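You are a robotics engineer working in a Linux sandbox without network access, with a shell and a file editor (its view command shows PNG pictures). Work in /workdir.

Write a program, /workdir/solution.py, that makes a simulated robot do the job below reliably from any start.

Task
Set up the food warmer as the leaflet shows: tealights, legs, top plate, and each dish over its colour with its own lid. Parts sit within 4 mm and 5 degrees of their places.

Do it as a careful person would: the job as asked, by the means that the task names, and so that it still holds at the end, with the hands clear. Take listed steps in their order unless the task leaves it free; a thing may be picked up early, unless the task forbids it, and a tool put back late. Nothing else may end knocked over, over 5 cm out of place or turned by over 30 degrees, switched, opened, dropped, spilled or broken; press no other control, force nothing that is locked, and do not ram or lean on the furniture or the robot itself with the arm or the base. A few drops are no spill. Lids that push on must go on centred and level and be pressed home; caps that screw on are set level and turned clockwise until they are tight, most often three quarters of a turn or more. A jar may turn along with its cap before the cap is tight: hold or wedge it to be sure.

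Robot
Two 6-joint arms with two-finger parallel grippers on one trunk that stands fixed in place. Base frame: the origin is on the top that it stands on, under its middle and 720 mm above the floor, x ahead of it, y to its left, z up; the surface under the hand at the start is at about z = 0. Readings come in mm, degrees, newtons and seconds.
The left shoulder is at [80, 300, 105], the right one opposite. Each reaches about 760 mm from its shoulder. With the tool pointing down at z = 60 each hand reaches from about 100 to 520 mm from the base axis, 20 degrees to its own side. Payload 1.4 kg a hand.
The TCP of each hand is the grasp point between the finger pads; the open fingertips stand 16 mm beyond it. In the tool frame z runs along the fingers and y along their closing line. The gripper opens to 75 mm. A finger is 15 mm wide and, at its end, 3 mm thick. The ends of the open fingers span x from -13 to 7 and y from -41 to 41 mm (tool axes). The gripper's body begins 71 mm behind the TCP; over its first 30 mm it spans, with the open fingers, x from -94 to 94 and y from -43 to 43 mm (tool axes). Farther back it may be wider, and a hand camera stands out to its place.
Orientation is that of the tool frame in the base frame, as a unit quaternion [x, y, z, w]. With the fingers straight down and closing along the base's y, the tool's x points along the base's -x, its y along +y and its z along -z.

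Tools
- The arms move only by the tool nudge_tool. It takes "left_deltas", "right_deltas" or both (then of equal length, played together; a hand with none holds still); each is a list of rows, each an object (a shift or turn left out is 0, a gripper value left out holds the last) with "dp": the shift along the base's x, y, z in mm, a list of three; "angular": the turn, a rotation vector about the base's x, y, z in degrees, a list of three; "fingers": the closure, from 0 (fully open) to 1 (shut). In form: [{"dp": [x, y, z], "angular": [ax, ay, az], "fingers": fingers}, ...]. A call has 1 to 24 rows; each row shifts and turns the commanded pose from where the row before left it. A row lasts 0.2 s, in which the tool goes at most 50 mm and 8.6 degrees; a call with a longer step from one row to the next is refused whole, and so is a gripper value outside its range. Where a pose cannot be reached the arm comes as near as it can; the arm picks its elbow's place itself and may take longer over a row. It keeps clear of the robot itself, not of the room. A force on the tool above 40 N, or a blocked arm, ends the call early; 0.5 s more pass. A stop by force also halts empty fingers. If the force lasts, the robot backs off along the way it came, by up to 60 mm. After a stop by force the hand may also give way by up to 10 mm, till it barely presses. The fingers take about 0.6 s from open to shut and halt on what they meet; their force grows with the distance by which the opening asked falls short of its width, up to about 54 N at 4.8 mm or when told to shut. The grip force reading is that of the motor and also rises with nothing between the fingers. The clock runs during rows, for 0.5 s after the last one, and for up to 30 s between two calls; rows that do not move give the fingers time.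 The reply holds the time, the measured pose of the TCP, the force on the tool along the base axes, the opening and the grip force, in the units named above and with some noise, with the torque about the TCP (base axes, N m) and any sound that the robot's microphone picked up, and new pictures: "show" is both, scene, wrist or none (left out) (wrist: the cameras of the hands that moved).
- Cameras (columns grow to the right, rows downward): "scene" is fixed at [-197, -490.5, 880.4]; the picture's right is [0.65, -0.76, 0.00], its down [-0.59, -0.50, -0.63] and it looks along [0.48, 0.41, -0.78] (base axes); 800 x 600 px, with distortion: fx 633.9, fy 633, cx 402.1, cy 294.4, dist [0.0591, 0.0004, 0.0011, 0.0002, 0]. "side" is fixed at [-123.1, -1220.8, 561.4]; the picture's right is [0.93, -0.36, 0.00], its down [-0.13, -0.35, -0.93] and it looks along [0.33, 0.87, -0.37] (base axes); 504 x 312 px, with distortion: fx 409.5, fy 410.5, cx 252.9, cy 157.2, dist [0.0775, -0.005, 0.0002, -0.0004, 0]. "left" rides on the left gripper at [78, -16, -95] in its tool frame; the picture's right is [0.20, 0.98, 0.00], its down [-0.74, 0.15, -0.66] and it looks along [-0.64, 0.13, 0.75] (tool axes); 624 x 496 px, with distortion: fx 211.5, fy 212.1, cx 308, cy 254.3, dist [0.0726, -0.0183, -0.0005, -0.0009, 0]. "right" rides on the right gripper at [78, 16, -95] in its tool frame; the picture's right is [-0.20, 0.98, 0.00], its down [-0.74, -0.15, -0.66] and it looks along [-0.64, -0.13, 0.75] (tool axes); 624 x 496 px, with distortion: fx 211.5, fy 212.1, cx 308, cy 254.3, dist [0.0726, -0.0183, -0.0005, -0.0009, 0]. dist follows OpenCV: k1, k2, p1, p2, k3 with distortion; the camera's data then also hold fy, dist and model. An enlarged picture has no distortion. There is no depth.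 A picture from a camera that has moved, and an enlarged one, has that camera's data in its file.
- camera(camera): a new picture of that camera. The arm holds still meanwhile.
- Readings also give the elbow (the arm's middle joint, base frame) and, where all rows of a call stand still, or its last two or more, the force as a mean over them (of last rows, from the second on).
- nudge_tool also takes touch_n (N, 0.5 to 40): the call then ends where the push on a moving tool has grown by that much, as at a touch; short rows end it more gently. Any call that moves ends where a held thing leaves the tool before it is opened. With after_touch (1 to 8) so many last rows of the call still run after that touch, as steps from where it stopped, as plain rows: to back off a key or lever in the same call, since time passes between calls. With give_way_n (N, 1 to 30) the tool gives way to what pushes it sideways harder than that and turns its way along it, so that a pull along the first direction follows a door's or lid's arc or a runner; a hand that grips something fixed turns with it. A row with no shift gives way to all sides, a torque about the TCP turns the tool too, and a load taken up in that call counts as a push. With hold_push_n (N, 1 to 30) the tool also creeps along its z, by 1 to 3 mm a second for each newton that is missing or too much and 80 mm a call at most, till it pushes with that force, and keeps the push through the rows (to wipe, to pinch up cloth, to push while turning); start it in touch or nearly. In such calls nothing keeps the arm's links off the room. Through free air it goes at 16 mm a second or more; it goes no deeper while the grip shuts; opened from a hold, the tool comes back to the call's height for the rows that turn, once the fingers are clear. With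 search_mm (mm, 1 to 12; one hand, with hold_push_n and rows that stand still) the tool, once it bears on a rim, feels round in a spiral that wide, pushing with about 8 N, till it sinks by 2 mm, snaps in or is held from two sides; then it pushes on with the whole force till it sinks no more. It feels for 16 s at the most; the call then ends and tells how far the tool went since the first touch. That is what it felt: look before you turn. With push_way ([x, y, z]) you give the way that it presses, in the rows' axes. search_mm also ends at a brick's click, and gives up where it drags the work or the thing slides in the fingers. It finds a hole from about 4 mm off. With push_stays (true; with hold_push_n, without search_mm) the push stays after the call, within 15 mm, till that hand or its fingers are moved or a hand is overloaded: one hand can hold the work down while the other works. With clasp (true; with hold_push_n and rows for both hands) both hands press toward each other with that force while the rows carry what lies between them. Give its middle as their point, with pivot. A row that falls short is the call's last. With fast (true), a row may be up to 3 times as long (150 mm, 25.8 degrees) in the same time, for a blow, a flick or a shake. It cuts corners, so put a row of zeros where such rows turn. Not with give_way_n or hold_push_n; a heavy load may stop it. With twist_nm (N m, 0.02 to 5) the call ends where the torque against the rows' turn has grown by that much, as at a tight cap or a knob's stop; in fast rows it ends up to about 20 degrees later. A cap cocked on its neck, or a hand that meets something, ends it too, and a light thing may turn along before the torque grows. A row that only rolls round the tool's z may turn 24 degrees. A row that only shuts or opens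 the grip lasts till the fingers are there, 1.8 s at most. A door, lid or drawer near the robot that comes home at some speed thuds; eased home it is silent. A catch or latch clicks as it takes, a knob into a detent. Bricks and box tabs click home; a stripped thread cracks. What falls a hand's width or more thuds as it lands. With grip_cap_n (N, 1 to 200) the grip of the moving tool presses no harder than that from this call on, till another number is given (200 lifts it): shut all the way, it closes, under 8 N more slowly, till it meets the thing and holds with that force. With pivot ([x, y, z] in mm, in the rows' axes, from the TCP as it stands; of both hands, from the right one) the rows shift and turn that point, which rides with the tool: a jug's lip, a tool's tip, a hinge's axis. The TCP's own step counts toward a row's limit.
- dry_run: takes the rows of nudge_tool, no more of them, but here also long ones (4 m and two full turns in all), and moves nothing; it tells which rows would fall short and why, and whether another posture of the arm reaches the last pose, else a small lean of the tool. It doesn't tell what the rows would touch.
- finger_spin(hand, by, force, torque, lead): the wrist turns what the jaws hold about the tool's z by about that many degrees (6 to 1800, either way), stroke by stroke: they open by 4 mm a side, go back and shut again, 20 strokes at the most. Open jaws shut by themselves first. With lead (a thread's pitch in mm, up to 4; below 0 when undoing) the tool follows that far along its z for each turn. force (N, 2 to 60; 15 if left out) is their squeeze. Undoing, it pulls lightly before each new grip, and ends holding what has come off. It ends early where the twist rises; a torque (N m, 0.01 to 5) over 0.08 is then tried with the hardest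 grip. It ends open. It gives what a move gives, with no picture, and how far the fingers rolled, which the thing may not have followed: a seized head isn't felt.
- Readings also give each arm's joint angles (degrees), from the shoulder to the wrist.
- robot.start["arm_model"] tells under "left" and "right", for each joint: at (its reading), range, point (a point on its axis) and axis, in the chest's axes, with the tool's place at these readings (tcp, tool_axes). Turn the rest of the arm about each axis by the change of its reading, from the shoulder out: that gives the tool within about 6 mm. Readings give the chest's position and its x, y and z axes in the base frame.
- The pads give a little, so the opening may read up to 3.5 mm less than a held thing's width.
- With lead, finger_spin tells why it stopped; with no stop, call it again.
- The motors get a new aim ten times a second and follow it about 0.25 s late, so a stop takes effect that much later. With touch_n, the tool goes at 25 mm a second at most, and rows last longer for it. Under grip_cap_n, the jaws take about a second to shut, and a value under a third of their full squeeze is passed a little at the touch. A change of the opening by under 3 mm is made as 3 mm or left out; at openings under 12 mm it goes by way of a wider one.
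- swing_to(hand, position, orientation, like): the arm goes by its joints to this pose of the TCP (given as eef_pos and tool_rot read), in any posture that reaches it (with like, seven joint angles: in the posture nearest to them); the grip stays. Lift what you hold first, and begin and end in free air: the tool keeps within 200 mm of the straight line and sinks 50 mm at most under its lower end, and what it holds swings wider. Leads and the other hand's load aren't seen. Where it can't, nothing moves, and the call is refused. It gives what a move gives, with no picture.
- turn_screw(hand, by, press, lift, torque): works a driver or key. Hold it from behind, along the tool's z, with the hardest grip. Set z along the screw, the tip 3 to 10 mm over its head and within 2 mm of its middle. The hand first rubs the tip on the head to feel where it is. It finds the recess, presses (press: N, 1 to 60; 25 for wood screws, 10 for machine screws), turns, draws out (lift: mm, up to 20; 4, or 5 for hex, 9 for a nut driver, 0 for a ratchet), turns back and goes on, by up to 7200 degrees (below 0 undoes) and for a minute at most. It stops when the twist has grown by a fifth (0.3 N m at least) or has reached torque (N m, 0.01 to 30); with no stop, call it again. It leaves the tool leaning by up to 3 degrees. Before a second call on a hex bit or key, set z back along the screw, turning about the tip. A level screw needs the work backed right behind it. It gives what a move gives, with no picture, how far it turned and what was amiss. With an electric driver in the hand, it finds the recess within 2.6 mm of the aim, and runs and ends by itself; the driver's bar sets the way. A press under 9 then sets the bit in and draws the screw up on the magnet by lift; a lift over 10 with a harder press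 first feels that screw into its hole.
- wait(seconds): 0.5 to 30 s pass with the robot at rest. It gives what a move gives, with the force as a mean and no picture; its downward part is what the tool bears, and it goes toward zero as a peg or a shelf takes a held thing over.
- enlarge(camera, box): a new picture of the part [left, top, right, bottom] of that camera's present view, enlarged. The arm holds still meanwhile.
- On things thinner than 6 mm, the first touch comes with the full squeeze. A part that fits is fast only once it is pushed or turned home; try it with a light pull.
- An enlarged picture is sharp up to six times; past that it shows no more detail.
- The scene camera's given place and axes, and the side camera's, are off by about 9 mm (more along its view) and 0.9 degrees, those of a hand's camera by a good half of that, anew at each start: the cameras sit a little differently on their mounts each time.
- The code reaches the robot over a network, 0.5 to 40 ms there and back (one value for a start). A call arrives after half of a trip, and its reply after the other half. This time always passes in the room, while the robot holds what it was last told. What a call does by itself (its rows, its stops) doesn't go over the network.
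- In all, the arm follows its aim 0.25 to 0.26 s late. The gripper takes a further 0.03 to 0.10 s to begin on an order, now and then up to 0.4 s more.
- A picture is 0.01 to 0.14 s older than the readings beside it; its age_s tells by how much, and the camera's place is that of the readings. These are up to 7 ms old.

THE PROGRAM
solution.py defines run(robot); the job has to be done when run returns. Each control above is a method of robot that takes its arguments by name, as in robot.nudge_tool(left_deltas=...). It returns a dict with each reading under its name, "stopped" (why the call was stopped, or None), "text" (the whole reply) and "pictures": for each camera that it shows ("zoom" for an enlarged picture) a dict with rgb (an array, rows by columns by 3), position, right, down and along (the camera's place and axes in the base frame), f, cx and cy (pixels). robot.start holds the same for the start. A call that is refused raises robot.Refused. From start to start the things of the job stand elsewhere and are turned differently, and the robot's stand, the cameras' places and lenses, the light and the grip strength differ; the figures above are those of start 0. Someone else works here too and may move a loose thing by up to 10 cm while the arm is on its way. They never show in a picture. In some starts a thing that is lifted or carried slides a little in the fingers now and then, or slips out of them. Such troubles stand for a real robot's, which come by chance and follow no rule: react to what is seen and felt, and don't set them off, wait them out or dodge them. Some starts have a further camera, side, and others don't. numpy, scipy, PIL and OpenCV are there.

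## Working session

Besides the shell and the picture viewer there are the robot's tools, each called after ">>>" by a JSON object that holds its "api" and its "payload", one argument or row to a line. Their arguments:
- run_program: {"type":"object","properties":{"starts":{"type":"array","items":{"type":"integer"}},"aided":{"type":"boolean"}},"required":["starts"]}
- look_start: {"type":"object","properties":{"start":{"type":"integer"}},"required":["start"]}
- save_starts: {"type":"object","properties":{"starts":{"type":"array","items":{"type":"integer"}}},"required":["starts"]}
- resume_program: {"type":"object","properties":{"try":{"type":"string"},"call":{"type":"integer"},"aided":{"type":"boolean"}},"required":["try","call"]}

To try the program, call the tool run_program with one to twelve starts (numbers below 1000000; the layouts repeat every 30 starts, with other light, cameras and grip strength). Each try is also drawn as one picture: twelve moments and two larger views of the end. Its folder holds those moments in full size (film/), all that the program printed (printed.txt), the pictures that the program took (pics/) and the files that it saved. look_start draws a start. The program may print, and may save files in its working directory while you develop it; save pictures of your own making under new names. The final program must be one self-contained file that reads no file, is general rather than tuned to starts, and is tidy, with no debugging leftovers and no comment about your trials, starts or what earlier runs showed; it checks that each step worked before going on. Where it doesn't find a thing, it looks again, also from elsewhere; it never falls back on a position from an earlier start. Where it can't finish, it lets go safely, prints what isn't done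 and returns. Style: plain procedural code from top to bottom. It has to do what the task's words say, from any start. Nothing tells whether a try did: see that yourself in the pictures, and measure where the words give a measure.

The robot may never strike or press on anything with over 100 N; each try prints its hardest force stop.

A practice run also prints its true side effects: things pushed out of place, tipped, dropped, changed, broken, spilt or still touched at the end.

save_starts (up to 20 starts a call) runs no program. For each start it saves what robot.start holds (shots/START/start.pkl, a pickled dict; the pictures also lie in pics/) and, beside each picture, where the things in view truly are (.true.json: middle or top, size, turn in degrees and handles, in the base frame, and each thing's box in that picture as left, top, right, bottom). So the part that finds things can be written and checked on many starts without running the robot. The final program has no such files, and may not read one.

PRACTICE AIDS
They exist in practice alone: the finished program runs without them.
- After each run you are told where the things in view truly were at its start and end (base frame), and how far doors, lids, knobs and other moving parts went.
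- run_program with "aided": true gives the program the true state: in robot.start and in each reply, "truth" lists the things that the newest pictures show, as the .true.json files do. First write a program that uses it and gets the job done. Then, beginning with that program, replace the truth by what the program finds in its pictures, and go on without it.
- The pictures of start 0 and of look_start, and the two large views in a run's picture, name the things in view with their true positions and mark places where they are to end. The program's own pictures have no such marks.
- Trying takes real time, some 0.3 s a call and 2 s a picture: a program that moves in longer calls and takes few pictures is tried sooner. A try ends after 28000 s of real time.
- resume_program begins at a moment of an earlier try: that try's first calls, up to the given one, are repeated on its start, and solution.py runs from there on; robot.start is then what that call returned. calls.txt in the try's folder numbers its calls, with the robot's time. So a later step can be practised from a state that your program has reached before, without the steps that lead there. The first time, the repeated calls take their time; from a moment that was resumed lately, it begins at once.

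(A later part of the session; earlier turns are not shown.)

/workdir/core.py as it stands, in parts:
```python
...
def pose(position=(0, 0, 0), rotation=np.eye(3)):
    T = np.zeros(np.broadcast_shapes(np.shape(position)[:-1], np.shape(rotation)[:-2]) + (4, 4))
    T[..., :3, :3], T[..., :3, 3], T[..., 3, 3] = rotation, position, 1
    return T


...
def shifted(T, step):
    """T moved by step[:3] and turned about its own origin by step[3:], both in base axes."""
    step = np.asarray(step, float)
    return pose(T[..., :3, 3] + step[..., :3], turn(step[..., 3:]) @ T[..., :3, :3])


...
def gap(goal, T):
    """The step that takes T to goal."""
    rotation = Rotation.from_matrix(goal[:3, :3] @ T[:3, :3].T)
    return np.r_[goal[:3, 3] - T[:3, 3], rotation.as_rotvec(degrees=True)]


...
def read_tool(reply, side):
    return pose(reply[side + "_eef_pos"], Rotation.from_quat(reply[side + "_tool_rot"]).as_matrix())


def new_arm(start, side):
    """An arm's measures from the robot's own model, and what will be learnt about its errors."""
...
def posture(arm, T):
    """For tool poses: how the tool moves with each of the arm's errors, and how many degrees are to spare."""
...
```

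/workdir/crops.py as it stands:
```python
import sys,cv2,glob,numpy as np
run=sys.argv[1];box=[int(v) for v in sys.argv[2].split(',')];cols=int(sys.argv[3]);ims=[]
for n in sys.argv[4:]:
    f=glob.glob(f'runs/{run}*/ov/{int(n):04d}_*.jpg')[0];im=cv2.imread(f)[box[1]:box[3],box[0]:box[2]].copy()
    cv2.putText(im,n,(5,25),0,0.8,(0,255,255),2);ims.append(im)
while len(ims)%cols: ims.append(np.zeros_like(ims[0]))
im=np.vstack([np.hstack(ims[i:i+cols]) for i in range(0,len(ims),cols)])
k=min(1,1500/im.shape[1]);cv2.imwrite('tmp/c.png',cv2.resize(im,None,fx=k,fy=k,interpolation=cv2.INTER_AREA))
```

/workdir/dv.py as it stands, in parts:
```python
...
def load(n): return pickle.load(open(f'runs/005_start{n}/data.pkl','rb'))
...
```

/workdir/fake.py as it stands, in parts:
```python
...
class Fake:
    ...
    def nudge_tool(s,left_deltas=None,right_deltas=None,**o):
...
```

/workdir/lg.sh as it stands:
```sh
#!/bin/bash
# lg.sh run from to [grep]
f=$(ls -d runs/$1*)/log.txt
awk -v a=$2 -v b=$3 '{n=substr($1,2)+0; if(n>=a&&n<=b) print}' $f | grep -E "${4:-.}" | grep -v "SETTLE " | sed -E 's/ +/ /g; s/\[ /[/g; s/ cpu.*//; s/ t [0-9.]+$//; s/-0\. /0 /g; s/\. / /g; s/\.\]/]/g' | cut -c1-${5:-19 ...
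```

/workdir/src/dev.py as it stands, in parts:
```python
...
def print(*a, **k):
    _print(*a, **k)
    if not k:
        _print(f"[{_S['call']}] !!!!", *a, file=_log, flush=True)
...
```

```bash
cd /workdir && ./lg.sh 008_start0 30 40 | head -30;  ./lg.sh 008_start0 85 110 "look tea|n[45] cmd" | head; ./lg.sh 008_start2 30 110 "look |n[45] cmd|PICK|PUT" | head -30; python3 crops.py 008_start0 370,150,870,700 3 41 46 85
```

```text
[30] .l n2 cmd [-0.1 -0.7 3.8 0 0 0 ] got [0.5 -1.7 6.1 -0.2 -0.4 0 ] at [473.4 40.2 51.9] F [-1.2 0.5 0.1] op 51.9 g 0.1
[31] .l n2 cmd [-0.6 1 -2.4 0 0 0 ] got [-1.7 1.4 -4.4 0.2 0.4 0 ] at [471.7 41.6 47.5] F [1.2 -1.6 0.5] op 51.9 g 0.0
[32] .l n2 cmd [1.1 -0.4 2.1 0 0 0 ] got [2 -1 7.7 -0.5 -0.6 -0.1] at [473.7 40.6 55.2] F [-1.3 1.3 -0.4] op 51.9 g 0.0
[33] .l n2 cmd [-0.9 0.6 -5.7 0 0 0 ] got [-1.6 0.8 -10.5 0.5 0.7 0 ] at [472.1 41.4 44.7] F [1 -0.5 1.1] op 51.9 g 0.1
[34] .l n2 cmd [0.7 -0.2 4.9 0 0 0 ] got [2 -0.8 8.2 -0.3 -0.7 0.1] at [474.1 40.6 52.9] F [-0.9 1 -0.6] op 51.9 g 0.1
[34] settled [-1.3 0.6 -3.3 -0.2 0.2 -0.3]
[35] .l n5 cmd [-1.5 0.7 -19.9 -0.2 0.2 -0.3] got [-1.9 1.5 -22.7 0.2 0.6 0 ] at [472.2 42.1 30.2] F [-8.7 3.9 -1.7] op 51.9 g 0.1
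[36] .l n2 cmd [0.5 -0.8 0.8 0 0 0 ] got [1.2 -1.7 3.4 -0.2 -0.4 0 ] at [473.4 40.4 33.6] F [-1.2 1 -0.2] op 51.9 g 0.1
[37] .l n2 cmd [-0.8 0.9 -2.6 0 0 0 ] got [-2.7 1.5 -6.1 0.3 0.5 -0.1] at [470.7 41.9 27.5] F [0.5 -0.4 0.3] op 51.9 g 0.0
[38] .l n2 cmd [1.9 -0.6 3.5 -0.5 -0.5 -0.3] got [2.2 -0.5 3.4 -0.5 -0.4 -0.4] at [472.9 41.4 30.9] F [-3 0.5 -0.6] op 51.9 g 0.1
[38] settled [-0.3 -0.1 0.1 0 -0.1 0.1]
[39] .l n3 cmd [0 0 0 0 0 0] got [0.5 -0.5 3.1 -0.2 -0.3 -0.1] at [473.4 40.9 34 ] F [-0.2 -0.3 0 ] op 36.9 g 11.8
[40] .l n5 cmd [0.2 -0.1 20 0 0 0 ] got [0.2 -0.4 20.5 -0.1 -0.2 0 ] at [473.6 40.5 54.5] F [-1.2 1.3 -0.3] op 36.9 g 12.0
[85] look tealight 3 [244.5 -287.4 32.8] yaw -47.6 tilt 0.9 change [0.6 0.4 -0.1 0.2 -0.6 0.1] TRUE [240.0, -287.0] foot 34.0 yaw -137.0 tilt 1
[92] .r n5 cmd [0.3 0.2 -8.7 -0.1 0 0 ] got [0.9 0 -4.1 0 -0.2 0.1] at [240.1 -288.3 43.1] F [0 1.1 3.9] op 36.9 g 12.6
[93] .r n4 cmd [0.1 0 13 0 0 0 ] got [-0.9 -0.1 6.5 0 0.6 0 ] at [239.2 -288.4 49.6] F [-0.2 -0.4 -0.8] op 36.9 g 12.0
[99] look tealight 3 [244.6 -288 32.7] yaw -47.7 tilt 0.3 change [0.2 -0.1 0.4 0.2 -0.2 -0.1] TRUE [240.0, -288.0] foot 33.0 yaw -137.0 tilt 2
[104] .r n5 cmd [0.3 0.1 -8.7 -0.3 0.2 0 ] got [1.3 0.5 -3.5 0 -0.2 0 ] at [240.3 -287.4 43.3] F [-1.4 0.1 4.4] op 36.9 g 12.4
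[105] .r n4 cmd [0.1 0 13 0 0 0 ] got [-1.3 -0.3 7.3 -0.1 0.7 0 ] at [239 -287.7 50.6] F [0.7 -1.1 -0.9] op 36.9 g 12.3
[110] look tealight 3 [244.6 -287.6 32.9] yaw -47.8 tilt 0.3 change [-0.1 -0.1 0 0.1 -0.1 -0.1] TRUE [240.0, -288.0] foot 33.0 yaw -137.0 tilt 2
[30] .l n4 cmd [0.1 0.4 -14.3 -0.5 -0.8 -0.2] got [0.9 0.1 -17 -0.7 -0.6 0 ] at [470.4 40 30.1] F [0.1 -0.1 0.2] op 52.1 g 0.1
[34] .l n5 cmd [0.3 -0.2 20 0 0 0 ] got [-0.8 0 21.1 -0.1 -0.1 -0.1] at [468.8 40 53.9] F [-1.7 0.9 -1.4] op 36.7 g 11.8
[35] look tealight 2 [469.6 37.3 29.1] yaw -0.0 tilt 0.1 change [-0.1 0 0 0 0.1 0 ] TRUE [471.0, 40.0] foot 30.0 yaw -90.0 tilt 0
[35] PUT_DOWN tealight 2 spot [240 50 8] yaw 90.0 tilt 0.0
[45] look tealight 2 [238.2 51.3 18.1] yaw 29.4 tilt 0.6 change [-2.1 1.4 1.5 -0.5 -0.1 -0.5] TRUE [240.0, 54.0] foot 18.0 yaw -61.0 tilt 0
[52] look tealight 2 [240.8 49.4 17.1] yaw 30.0 tilt 0.4 change [0.3 0.3 0.2 -0.3 0.2 0.1] TRUE [243.0, 52.0] foot 17.0 yaw -60.0 tilt 0
[59] .l n4 cmd [-0.2 0 -6.4 -0.3 0 0 ] got [0.6 -0.5 -4.1 -0.2 -0.2 0.1] at [239.9 49.9 31.6] F [1 -2.2 2.1] op 36.7 g 11.9
[63] look tealight 2 [240.3 49.9 8.3] yaw 30.0 tilt 0.1 change [-0.2 0.1 0.3 0 -0.1 0 ] TRUE [242.0, 52.0] foot 8.0 yaw -60.0 tilt 0
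[63] PICK tealight 2 right at [240.3 49.9 29.5] lean 0 roll -3
[70] look tealight 2 [240.8 49.4 8 ] yaw 30.0 tilt 0.0 change [0.5 -0.5 0 0 0 0 ] TRUE [242.0, 52.0] foot 8.0 yaw -60.0 tilt 0
[72] .r n5 cmd [-0.6 -0.6 -17.2 -0.2 0.1 -0.3] got [-1.4 -0.2 -16.2 -0.1 0.2 -0.1] at [239.9 59.8 33.2] F [1.3 3.9 1 ] op 52.1 g 0.0
[75] .r n5 cmd [0.1 0.2 20 0 0 0 ] got [0 -0.1 17.3 -0.2 0 -0.1] at [239.7 58.6 44.6] F [0.9 -0.9 0.4] op 37.0 g 12.8
[76] look tealight 2 [240.2 50.2 24.9] yaw 30.0 tilt 0.5 change [-0.5 1.1 -0.5 -0.2 0.3 0.1] TRUE [241.0, 53.0] foot 25.0 yaw -61.0 tilt 0
[76] PUT_DOWN tealight 2 seat [238.2 -291 22 ] yaw -0.2 tilt 0.0
[82] look base [238.9 -193.2 7.9] yaw -0.1 tilt 0.0 change [0.4 -0.2 0 0 0 0 ] TRUE [241.0, -190.0] foot 8.0 yaw -90.0 tilt 0
[82] look tealight 2 [236.4 -289.3 35.2] yaw -48.3 tilt 1.6 change [-1.5 1.8 2.9 0 -1.5 0.1] TRUE [238.0, -286.0] foot 35.0 yaw -139.0 tilt 1
[88] look base [238.8 -193.2 7.9] yaw -0.2 tilt 0.0 change [-0.1 0 0 0 0 0 ] TRUE [241.0, -190.0] foot 8.0 yaw -90.0 tilt 0
[88] look tealight 2 [239.3 -291.6 32.5] yaw -48.2 tilt 0.5 change [0.9 -0.2 -0.3 0.1 -0.7 -0.1] TRUE [241.0, -288.0] foot 32.0 yaw -139.0 tilt 1
[91] .r n5 cmd [-0.1 -0.1 -8.9 0 0 -0.2] got [-1.2 0 -2.7 -0.1 -0.3 -0.2] at [238.7 -289.8 41.8] F [1.9 -0.3 6.6] op 37.0 g 13.2
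[92] .r n4 cmd [0.1 0 13 0 0 0 ] got [-2.1 0.2 4.3 -0.1 0.7 -0.1] at [236.6 -289.6 46.1] F [-1.4 -1.4 -3.4] op 37.0 g 12.9
[99] look base [238.8 -193.1 7.9] yaw -0.2 tilt 0.0 change [0 0 0 0 0 -0] TRUE [241.0, -190.0] foot 8.0 yaw -90.0 tilt 0
[99] look tealight 2 [238.6 -291.3 33.7] yaw -48.4 tilt 0.1 change [0 -0.1 0 0 -0.1 0 ] TRUE [240.0, -288.0] foot 33.0 yaw -139.0 tilt 1
[105] .r n5 cmd [-0.3 0.2 -9.1 0 -0.1 -0.3] got [-0.3 -0.2 -3 -0.2 -0.3 0.1] at [239.8 -290.2 41.7] F [0.6 0 6.1] op 37.0 g 13.5
[106] .r n4 cmd [0.1 0 13 0 0 0 ] got [-0.9 0.2 6.2 0.1 0.4 -0.1] at [238.9 -290 47.9] F [-1.3 -0.8 -3.3] op 37.0 g 13.4
```

View /workdir/tmp/c.png

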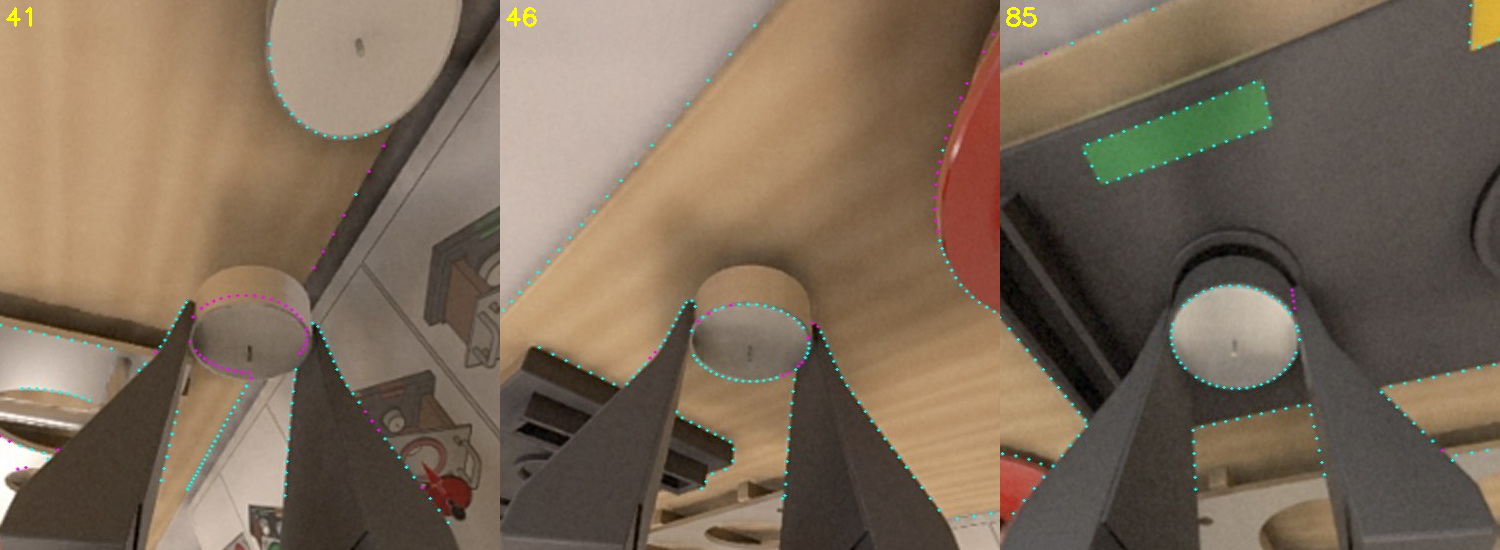

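```bash
cd /workdir && cat > solution.py <<'EOF'
import numpy as np,pickle
def run(robot):
    def tr(r):
        t=r.get('truth');t=t.get('things') if isinstance(t,dict) else t
        return [(x['centre'],x['foot_top_z'],x['tilt']) for x in t if x['name']=='tealight' and x['centre'][1]<-200]
    def mv(dp,n=1):
        r=robot.nudge_tool(right_deltas=[{'dp':[v/n for v in dp]}]*n+[{}]*3,show='wrist')
        print(dp,r['right_eef_pos'],r['right_wrist_force'],r['right_ft_torque'],tr(r))
        return r
    mv([0,0,0]);mv([0,0,-3]);mv([0,0,-3]);mv([0,0,-3])
    robot.enlarge(camera='right',box=[250,170,380,290])
    for d in([2,0,0],[1.5,0,0],[-3.5,2,0],[0,1.5,0],[0,-5.5,0],[0,-1.5,0],[-2,3.5,0],[-2,0,0]): mv(d)
    robot.enlarge(camera='right',box=[250,170,380,290])
    mv([0,0,25],3)
    robot.enlarge(camera='right',box=[240,130,380,290])
EOF
```

```text
(no output)
```

>>> {"api": "resume_program", "payload": {
  "try": "008_start0",
  "call": 91,
  "aided": true
}}

```text
start 0: the program ran to its end; ended at 174 s after 16 calls; force stops 0; side effects: warmer light is still touched; picture: runs/009_start0/film.png
truly, at the start (base frame, mm): warmer leg middle [441.0, 215.0, 53.0], turned 0.0 degrees; warmer leg middle [441.0, 338.0, 53.0], turned 0.0 degrees; top plate middle [406.0, -190.0, 40.0], turned -90.0 degrees; tealight middle [473.0, 40.0, 16.0], turned -90.0 degrees; red dish middle [221.0, 185.0, 27.0], turned -90.0 degrees; red dish lid middle [331.0, -450.0, 29.0], turned -90.0 degrees; tealight middle [473.0, 112.0, 16.0], turned -90.0 degrees; yellow dish middle [346.0, 205.0, 27.0], turned -90.0 degrees; yellow dish lid middle [445.0, -450.0, 29.0], turned -90.0 degrees; tealight middle [371.0, 325.0, 16.0], turned -90.0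 degrees; green dish middle [271.0, 315.0, 27.0], turned -90.0 degrees; green dish lid middle [217.0, -450.0, 29.0], turned -90.0 degrees; warmer base middle [241.0, -190.0, 21.0], turned -90.0 degrees; warmer parts board middle [331.0, -60.0, 10.0], turned -90.0 degrees; blue drying cloth middle [602.0, -497.0, 22.0], its own corners [[544.0, -388.0, 1.0], [603.0, -503.0, 1.0], [513.0, -625.0, 13.0], [666.0, -511.0, 1.0]], 18% lying open; food warmer leaflet middle [601.0, -48.0, 133.0], turned -90.0 degrees
truly, at the end (base frame, mm): warmer leg middle [441.0, 215.0, 53.0], turned 0.0 degrees; warmer leg middle [441.0, 338.0, 53.0], turned 0.0 degrees; top plate middle [406.0, -190.0, 40.0], turned -90.0 degrees; tealight middle [235.0, -288.0, 53.0], turned -137.0 degrees; red dish middle [221.0, 185.0, 27.0], turned -90.0 degrees; red dish lid middle [331.0, -450.0, 29.0], turned -90.0 degrees; tealight middle [473.0, 112.0, 16.0], turned -90.0 degrees; yellow dish middle [346.0, 205.0, 27.0], turned -90.0 degrees; yellow dish lid middle [445.0, -450.0, 29.0], turned -90.0 degrees; tealight middle [371.0, 325.0, 16.0], turned -90.0 degrees; green dish middle [271.0, 315.0, 27.0], turned -90.0 degrees; green dish lid middle [217.0, -450.0, 29.0], turned -90.0 degrees; warmer base middle [241.0, -190.0, 21.0], turned -90.0 degrees; warmer parts board middle [331.0, -60.0, 10.0], turned -90.0 degrees; blue drying cloth middle [602.0, -497.0, 22.0], its own corners [[544.0, -388.0, 1.0], [603.0, -503.0, 1.0], [513.0, -625.0, 13.0], [666.0, -511.0, 1.0]], 18% lying open; food warmer leaflet middle [601.0, -48.0, 133.0], turned -90.0 degrees
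[0, 0, 0] [239.2, -288.4, 47.3] [0.4, 0.9, 0.1] [-0.01, 0.01, -0.03] [([239.0, -288.0, 38.0], [29.0, 47.0], 1)]
[0, 0, -3] [239.3, -288.5, 45.5] [0.5, -0.2, 0.3] [-0.02, 0.01, -0.02] [([240.0, -288.0, 37.0], [28.0, 45.0], 1)]
[0, 0, -3] [239.4, -289.0, 43.2] [-0.4, 0.4, 0.6] [0.01, -0.06, -0.01] [([240.0, -289.0, 34.0], [25.0, 43.0], 1)]
[0, 0, -3] [239.6, -288.8, 43.0] [0.5, 0.0, 4.1] [0.04, -0.03, -0.03] [([240.0, -289.0, 34.0], [25.0, 43.0], 1)]
[2, 0, 0] [239.7, -288.9, 43.0] [0.1, 0.2, 3.7] [0.02, -0.06, 0.03] [([240.0, -289.0, 34.0], [25.0, 43.0], 1)]
[1.5, 0, 0] [240.1, -288.6, 43.5] [-1.7, -0.1, 3.3] [0.02, -0.08, 0.01] [([240.0, -289.0, 34.0], [25.0, 43.0], 2)]
[-3.5, 2, 0] [239.8, -288.0, 43.3] [1.9, -1.3, 4.7] [0.12, 0.03, 0.0] [([240.0, -288.0, 34.0], [25.0, 43.0], 1)]
[0, 1.5, 0] [239.7, -287.7, 43.5] [0.3, -1.8, 4.7] [0.13, -0.07, -0.02] [([240.0, -288.0, 34.0], [26.0, 43.0], 1)]
[0, -5.5, 0] [239.8, -289.0, 43.1] [1.0, 0.8, 4.6] [-0.08, -0.02, 0.01] [([240.0, -289.0, 34.0], [25.0, 43.0], 1)]
[0, -1.5, 0] [239.9, -289.3, 43.1] [0.3, 2.0, 5.8] [-0.17, -0.05, 0.0] [([240.0, -289.0, 34.0], [26.0, 43.0], 1)]
[-2, 3.5, 0] [239.7, -288.2, 43.1] [2.1, 0.3, 4.4] [-0.02, 0.02, -0.01] [([240.0, -289.0, 34.0], [26.0, 43.0], 1)]
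[-2, 0, 0] [239.4, -288.3, 43.0] [1.4, 0.6, 4.2] [-0.03, -0.03, 0.0] [([240.0, -289.0, 34.0], [26.0, 42.0], 1)]
[0, 0, 25] [234.3, -288.3, 62.4] [-0.1, 0.1, -0.9] [0.05, 0.01, -0.02] [([235.0, -288.0, 53.0], [44.0, 62.0], 2)]
```

```bash
cd /workdir && ls runs/009_start0/pics | grep zoom.png; python3 - <<'EOF'
import cv2,glob,numpy as np
ims=[cv2.imread(f) for f in sorted(glob.glob('runs/009_start0/pics/*zoom.png'))]
ims=[cv2.resize((255*(i/255.)**0.55).astype(np.uint8),(500,int(500*i.shape[0]/i.shape[1]))) for i in ims]
h=max(i.shape[0] for i in ims)
cv2.imwrite('tmp/c.png',np.hstack([cv2.copyMakeBorder(i,0,h-i.shape[0],0,0,0) for i in ims]))
EOF
```

```text
116_zoom.png
127_zoom.png
129_zoom.png
```

View /workdir/tmp/c.png

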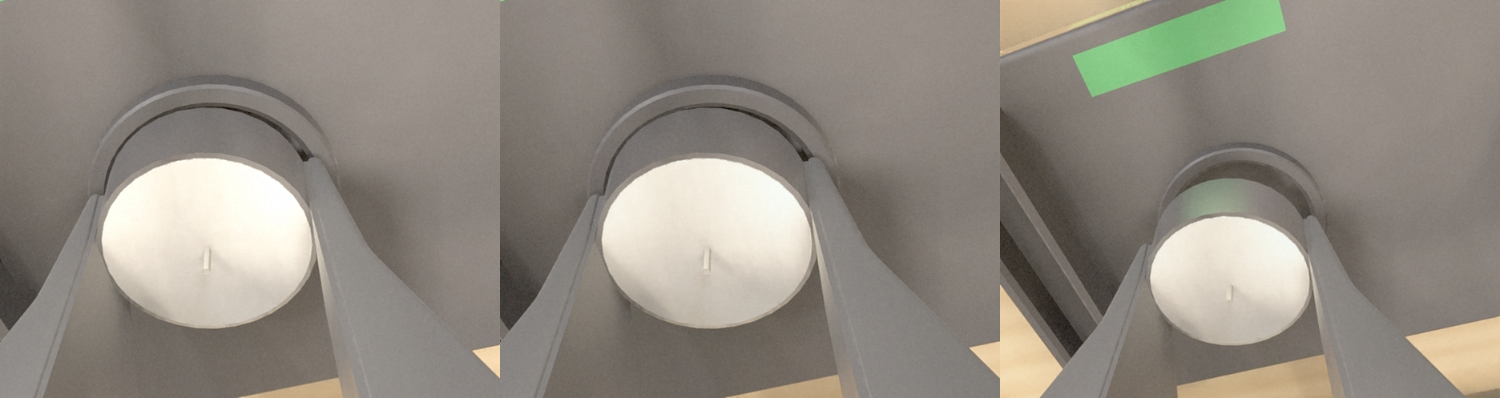

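```bash
cd /workdir && cat > jl.py <<'EOF'
import pickle,sys,numpy as np
from core import *
np.set_printoptions(precision=2,suppress=True,linewidth=220,sign=' ',floatmode='fixed')
def raw(run):
    f=open(f'runs/{run}/raw.pkl','rb');out=[]
    while True:
        try: out.append(pickle.load(f))
        except EOFError: return out
def lags(run,side):
    start=pickle.load(open('shots/0/start.pkl','rb'));arm=new_arm(start,side)
    cmd=pose((400,300*arm['outward'],120),np.diag([-1.,1,-1]));out=[]
    for call,k,rep in raw(run):
        rows=k.get(side+'_deltas')
        for r in rows or []: cmd=shifted(cmd,np.r_[r.get('dp',[0,0,0]),r.get('angular',[0,0,0])])
        read=read_tool(rep,side);J=posture(arm,read)[0][:,:6]
        out.append((call,len(rows or []),read,cmd,J,rep))
    return arm,out
if __name__=='__main__':
    run,side,a,b=sys.argv[1],sys.argv[2],int(sys.argv[3]),int(sys.argv[4])
    arm,out=lags(run,side)
    print('mean cart lag',np.mean([gap(o[3],o[2]) for o in out if o[1]],axis=0))
    last=None
    for call,n,read,cmd,J,rep in out:
        if last is not None and a<=call<=b:
            print(call,n,'lag',np.linalg.solve(J,gap(cmd,read)),'dcmd',np.linalg.solve(J,gap(cmd,last[1])),'dq',np.linalg.solve(J,gap(read,last[0])))
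        last=(read,cmd)
EOF
python3 jl.py 008_start0 left 26 56; python3 jl.py 008_start0 right 72 98 | cut -c1-170
```

```text
mean cart lag [ 3.60  2.98  6.57 -1.00 -0.87  0.14]
26 14 lag [ 0.78 -0.40 -0.48  0.16 -0.96  0.51] dcmd [-11.38  46.20 -70.44  23.96  -4.78  22.44] dq [-11.31  46.94 -71.83  24.75  -5.04  22.85]
27 2 lag [ 0.83 -0.60 -0.32  0.01 -1.13  0.51] dcmd [ 0.04  0.39  0.47 -0.60  0.03 -0.03] dq [-0.01  0.54  0.38 -0.49  0.20 -0.03]
29 3 lag [ 0.74 -1.25  0.03 -0.17 -1.06  0.47] dcmd [-0.47 -0.75  2.48 -1.82  0.05 -0.48] dq [-0.38 -0.19  2.30 -1.72  0.00 -0.43]
30 2 lag [ 0.82 -0.87 -0.14  0.10 -1.12  0.50] dcmd [-0.07  0.48 -1.75  1.27  0.01 -0.07] dq [-0.15  0.15 -1.67  1.03  0.06 -0.11]
31 2 lag [ 0.83 -1.18 -0.04 -0.15 -1.07  0.56] dcmd [ 0.06 -0.64  1.73 -1.08 -0.01  0.06] dq [ 0.05 -0.37  1.69 -0.85 -0.05  0.00]
32 2 lag [ 0.79 -0.40 -0.20  0.00 -0.94  0.43] dcmd [ 0.03  0.77 -1.92  1.15 -0.00  0.03] dq [ 0.07  0.07 -1.90  1.05 -0.15  0.15]
33 2 lag [ 0.82 -1.46  0.66 -0.61 -0.96  0.47] dcmd [ 0.00 -0.86  2.89 -2.03 -0.00  0.00] dq [-0.03  0.16  2.11 -1.46  0.03 -0.03]
34 2 lag [ 0.84 -0.84  0.28 -0.12 -1.09  0.54] dcmd [ 0.02  0.78 -2.57  1.80 -0.00  0.02] dq [ 0.01  0.21 -2.26  1.33  0.12 -0.05]
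35 5 lag [ 0.83 -1.43  0.72 -0.44 -1.26  0.88] dcmd [ 0.07 -0.98  6.33 -5.22 -0.32  0.38] dq [ 0.08 -0.46  6.02 -4.94 -0.15  0.04]
36 2 lag [ 0.89 -1.12  0.72 -0.29 -1.32  0.89] dcmd [-0.05  0.36 -0.86  0.49  0.01 -0.05] dq [-0.11  0.06 -0.87  0.33  0.06 -0.07]
37 2 lag [ 0.95 -1.27  0.20 -0.19 -1.29  0.90] dcmd [ 0.04 -0.48  1.47 -0.98 -0.00  0.04] dq [-0.02 -0.33  2.00 -1.08 -0.02  0.04]
38 2 lag [ 0.92 -1.42  0.46 -0.38 -1.27  0.78] dcmd [ 0.12 -0.23 -0.38  0.02 -0.22  0.36] dq [ 0.15 -0.03 -0.71  0.25 -0.26  0.49]
39 3 lag [ 0.92 -1.16  0.69 -0.54 -1.21  0.65] dcmd [ 0.00 -0.00 -0.00  0.00  0.00 -0.00] dq [-0.00 -0.24 -0.27  0.17 -0.07  0.12]
40 5 lag [ 0.97 -0.71 -0.04 -0.01 -1.29  0.72] dcmd [ 0.00  1.60 -7.57  5.97 -0.00  0.00] dq [-0.05  1.21 -6.95  5.48  0.08 -0.07]
42 24 lag [ 0.69 -2.01  0.75 -0.46  0.22  0.48] dcmd [-29.68 -36.21  38.86  -4.72  11.21 -55.10] dq [-29.36 -35.83  38.54  -4.36  10.68 -54.74]
43 4 lag [ 0.71 -2.18  0.82 -0.33  0.28  0.47] dcmd [-2.52 -5.41  5.44 -0.08  1.22 -5.86] dq [-2.60 -5.29  5.22  0.02  1.35 -5.86]
44 3 lag [ 0.95 -1.57  0.58 -0.20  0.03  1.03] dcmd [-0.34  0.79  3.03 -4.05  0.53 -0.42] dq [-0.59  0.10  3.35 -4.19  0.79 -0.97]
45 2 lag [ 1.09 -1.39  0.38 -0.05 -0.11  1.02] dcmd [ 0.24  0.84  0.00 -0.34 -0.26  0.55] dq [ 0.09  0.65  0.22 -0.49 -0.12  0.55]
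47 3 lag [ 1.27 -1.50  0.32 -0.37 -0.24  0.90] dcmd [ 0.23  1.67 -0.21 -0.62 -0.05 -0.46] dq [ 0.03  1.75 -0.11 -0.31  0.14 -0.35]
48 2 lag [ 1.12 -1.70  0.48 -0.40 -0.08  0.74] dcmd [ 0.19 -0.08 -0.09 -0.31 -0.18 -0.11] dq [ 0.33  0.14 -0.25 -0.29 -0.35  0.03]
49 2 lag [ 1.09 -1.83  0.54 -0.34 -0.08  0.71] dcmd [-0.05 -0.14  0.07  0.06  0.01 -0.05] dq [-0.02 -0.01  0.01 -0.00  0.00 -0.02]
50 2 lag [ 1.06 -1.95  0.60 -0.27 -0.07  0.68] dcmd [-0.03 -0.13  0.06  0.07  0.01 -0.03] dq [ 0.00 -0.00  0.00  0.00 -0.00 -0.00]
51 2 lag [ 1.03 -2.08  0.66 -0.21 -0.06  0.65] dcmd [-0.03 -0.13  0.06  0.07  0.01 -0.03] dq [ 0.00 -0.00  0.00  0.00 -0.00 -0.00]
52 2 lag [ 0.99 -2.16  0.67 -0.14 -0.06  0.61] dcmd [-0.03 -0.13  0.06  0.07  0.01 -0.03] dq [ 0.01 -0.05  0.05 -0.00 -0.00  0.01]
53 4 lag [ 0.92 -1.88  0.81 -0.39  0.10  0.54] dcmd [-0.13  0.36  1.02 -1.46  0.17 -0.14] dq [-0.06  0.05  0.91 -1.21  0.01 -0.07]
54 2 lag [ 0.85 -2.03  0.55  0.02  0.11  0.47] dcmd [-0.00 -0.16 -0.28  0.44  0.00  0.00] dq [ 0.07 -0.00 -0.02  0.03 -0.01  0.07]
55 3 lag [ 0.88 -2.02  0.54  0.03  0.09  0.61] dcmd [ 0.00 -0.00  0.00  0.00 -0.00 -0.00] dq [-0.03 -0.01  0.02 -0.01  0.02 -0.14]
56 6 lag [ 0.84 -2.04  0.22  0.12  0.09  0.71] dcmd [-0.00 -1.57 -4.21  5.77  0.00 -0.00] dq [ 0.05 -1.42 -4.04  5.71  0.01 -0.10]
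mean cart lag [ 3.35 -3.47 -0.87 -0.05 -1.82 -0.31]
72 11 lag [-0.89 -1.07  0.89 -1.51 -0.11 -0.49] dcmd [-25.69 -13.22  11.17   1.97  -0.12  -2.15] dq [-25.98 -13.65  11.36   1.82  -0.18  -2.52]
73 2 lag [-0.84 -0.73  1.06 -2.00 -0.16 -0.53] dcmd [-0.28  0.39  0.44 -0.62  0.31 -0.05] dq [-0.33  0.06  0.26 -0.12  0.36  0.01]
74 2 lag [-0.69 -0.99  1.23 -1.91 -0.15 -0.39] dcmd [-0.01  0.45  0.55 -1.00 -0.00 -0.01] dq [-0.15  0.73  0.38 -1.11 -0.00 -0.15]
75 2 lag [-0.61 -1.12  1.05 -1.71 -0.17 -0.42] dcmd [ 0.14 -0.28  0.17  0.11  0.00  0.14] dq [ 0.06 -0.15  0.34 -0.08  0.01  0.18]
76 2 lag [-0.67 -1.14  0.80 -1.57 -0.07 -0.48] dcmd [ 0.05 -0.01 -0.25  0.26  0.00  0.05] dq [ 0.11  0.01 -0.01  0.12 -0.10  0.11]
77 2 lag [-0.64 -1.02  0.75 -1.64 -0.07 -0.45] dcmd [ 0.02  0.12 -0.34  0.22  0.00  0.02] dq [-0.00  0.01 -0.29  0.28 -0.00 -0.00]
79 2 lag [-0.46 -0.79  0.64 -1.47 -0.23 -0.39] dcmd [-0.81  3.06 -1.88  0.55  0.56 -1.09] dq [-0.97  2.85 -1.79  0.38  0.75 -1.11]
80 2 lag [-0.48 -0.91  0.80 -1.50 -0.23 -0.41] dcmd [-0.01 -0.10  0.14 -0.04 -0.00 -0.01] dq [-0.00  0.02 -0.02 -0.00 -0.00 -0.00]
81 2 lag [-0.49 -1.04  0.96 -1.54 -0.24 -0.42] dcmd [-0.01 -0.13  0.16 -0.03 -0.00 -0.01] dq [ 0.00 -0.00 -0.00  0.00  0.00 -0.00]
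82 2 lag [-0.34 -0.95  0.93 -1.59 -0.23 -0.38] dcmd [-0.01 -0.13  0.16 -0.03 -0.00 -0.01] dq [-0.17 -0.21  0.19  0.02 -0.01 -0.05]
83 2 lag [-0.20 -1.19  1.02 -1.78 -0.47 -0.00] dcmd [ 0.13  0.08 -0.03 -0.06  0.01  0.13] dq [-0.01  0.32 -0.13  0.14  0.25 -0.25]
84 2 lag [-0.22 -0.97  0.82 -1.68 -0.46 -0.02] dcmd [-0.01  0.12 -0.15  0.02 -0.00 -0.01] dq [ 0.01 -0.09  0.06 -0.08 -0.01  0.01]
86 2 lag [-0.24 -0.87  0.91 -1.88 -0.57 -0.08] dcmd [ 0.31  1.01  0.12 -0.42 -0.58  0.42] dq [ 0.34  0.91  0.03 -0.21 -0.49  0.47]
87 2 lag [-0.40 -0.85  0.91 -1.67 -0.56 -0.24] dcmd [-0.10  0.12  0.09 -0.20 -0.00 -0.10] dq [ 0.05  0.10  0.10 -0.42 -0.02  0.05]
88 2 lag [-0.46 -1.23  1.16 -1.77 -0.58 -0.30] dcmd [-0.14 -0.22  0.17  0.06 -0.01 -0.14] dq [-0.08  0.16 -0.09  0.16  0.01 -0.08]
89 2 lag [-0.51 -1.37  1.24 -1.71 -0.58 -0.35] dcmd [-0.07 -0.14  0.08  0.06 -0.00 -0.07] dq [-0.02 -0.00  0.00  0.00 -0.00 -0.02]
90 2 lag [-0.59 -1.30  1.10 -1.64 -0.58 -0.43] dcmd [-0.05 -0.14  0.08  0.06 -0.00 -0.05] dq [ 0.03 -0.21  0.22 -0.01  0.00  0.03]
91 2 lag [-0.55 -1.24  0.98 -1.58 -0.57 -0.39] dcmd [-0.08  0.08 -0.14  0.07 -0.00 -0.08] dq [-0.12  0.02 -0.02 -0.00 -0.01 -0.12]
92 5 lag [-0.46 -0.78  1.73 -2.57 -0.63 -0.22] dcmd [ 0.11  0.77  1.38 -2.17 -0.08  0.09] dq [ 0.03  0.31  0.65 -1.19 -0.02 -0.08]
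93 4 lag [-0.42 -1.65  0.81 -1.35 -0.67 -0.16] dcmd [-0.00 -0.97 -2.21  3.18 -0.00 -0.00] dq [-0.05 -0.13 -1.30  2.00  0.04 -0.05]
94 2 lag [-0.38 -1.48  0.54 -1.26 -0.67 -0.12] dcmd [ 0.07 -0.03 -0.43  0.46  0.00  0.07] dq [ 0.03 -0.20 -0.17  0.38  0.00  0.03]
95 2 lag [-0.41 -1.39  0.72 -1.53 -0.68 -0.15] dcmd [ 0.04  0.17 -0.26  0.09  0.00  0.04] dq [ 0.07  0.09 -0.44  0.35  0.00  0.07]
96 2 lag [-0.48 -1.38  0.98 -1.79 -0.68 -0.11] dcmd [-0.03  0.08  0.18 -0.26 -0.00 -0.03] dq [ 0.05  0.07 -0.07 -0.01 -0.00 -0.07]
97 2 lag [-0.42 -1.29  1.11 -1.90 -0.67 -0.17] dcmd [-0.05  0.01  0.25 -0.26 -0.00 -0.05] dq [-0.12 -0.07  0.11 -0.15 -0.01 -0.00]
98 2 lag [-0.45 -1.35  1.02 -1.75 -0.67 -0.19] dcmd [ 0.05 -0.04  0.22 -0.19  0.00  0.05] dq [ 0.08  0.02  0.32 -0.34  0.01  0.08]
```

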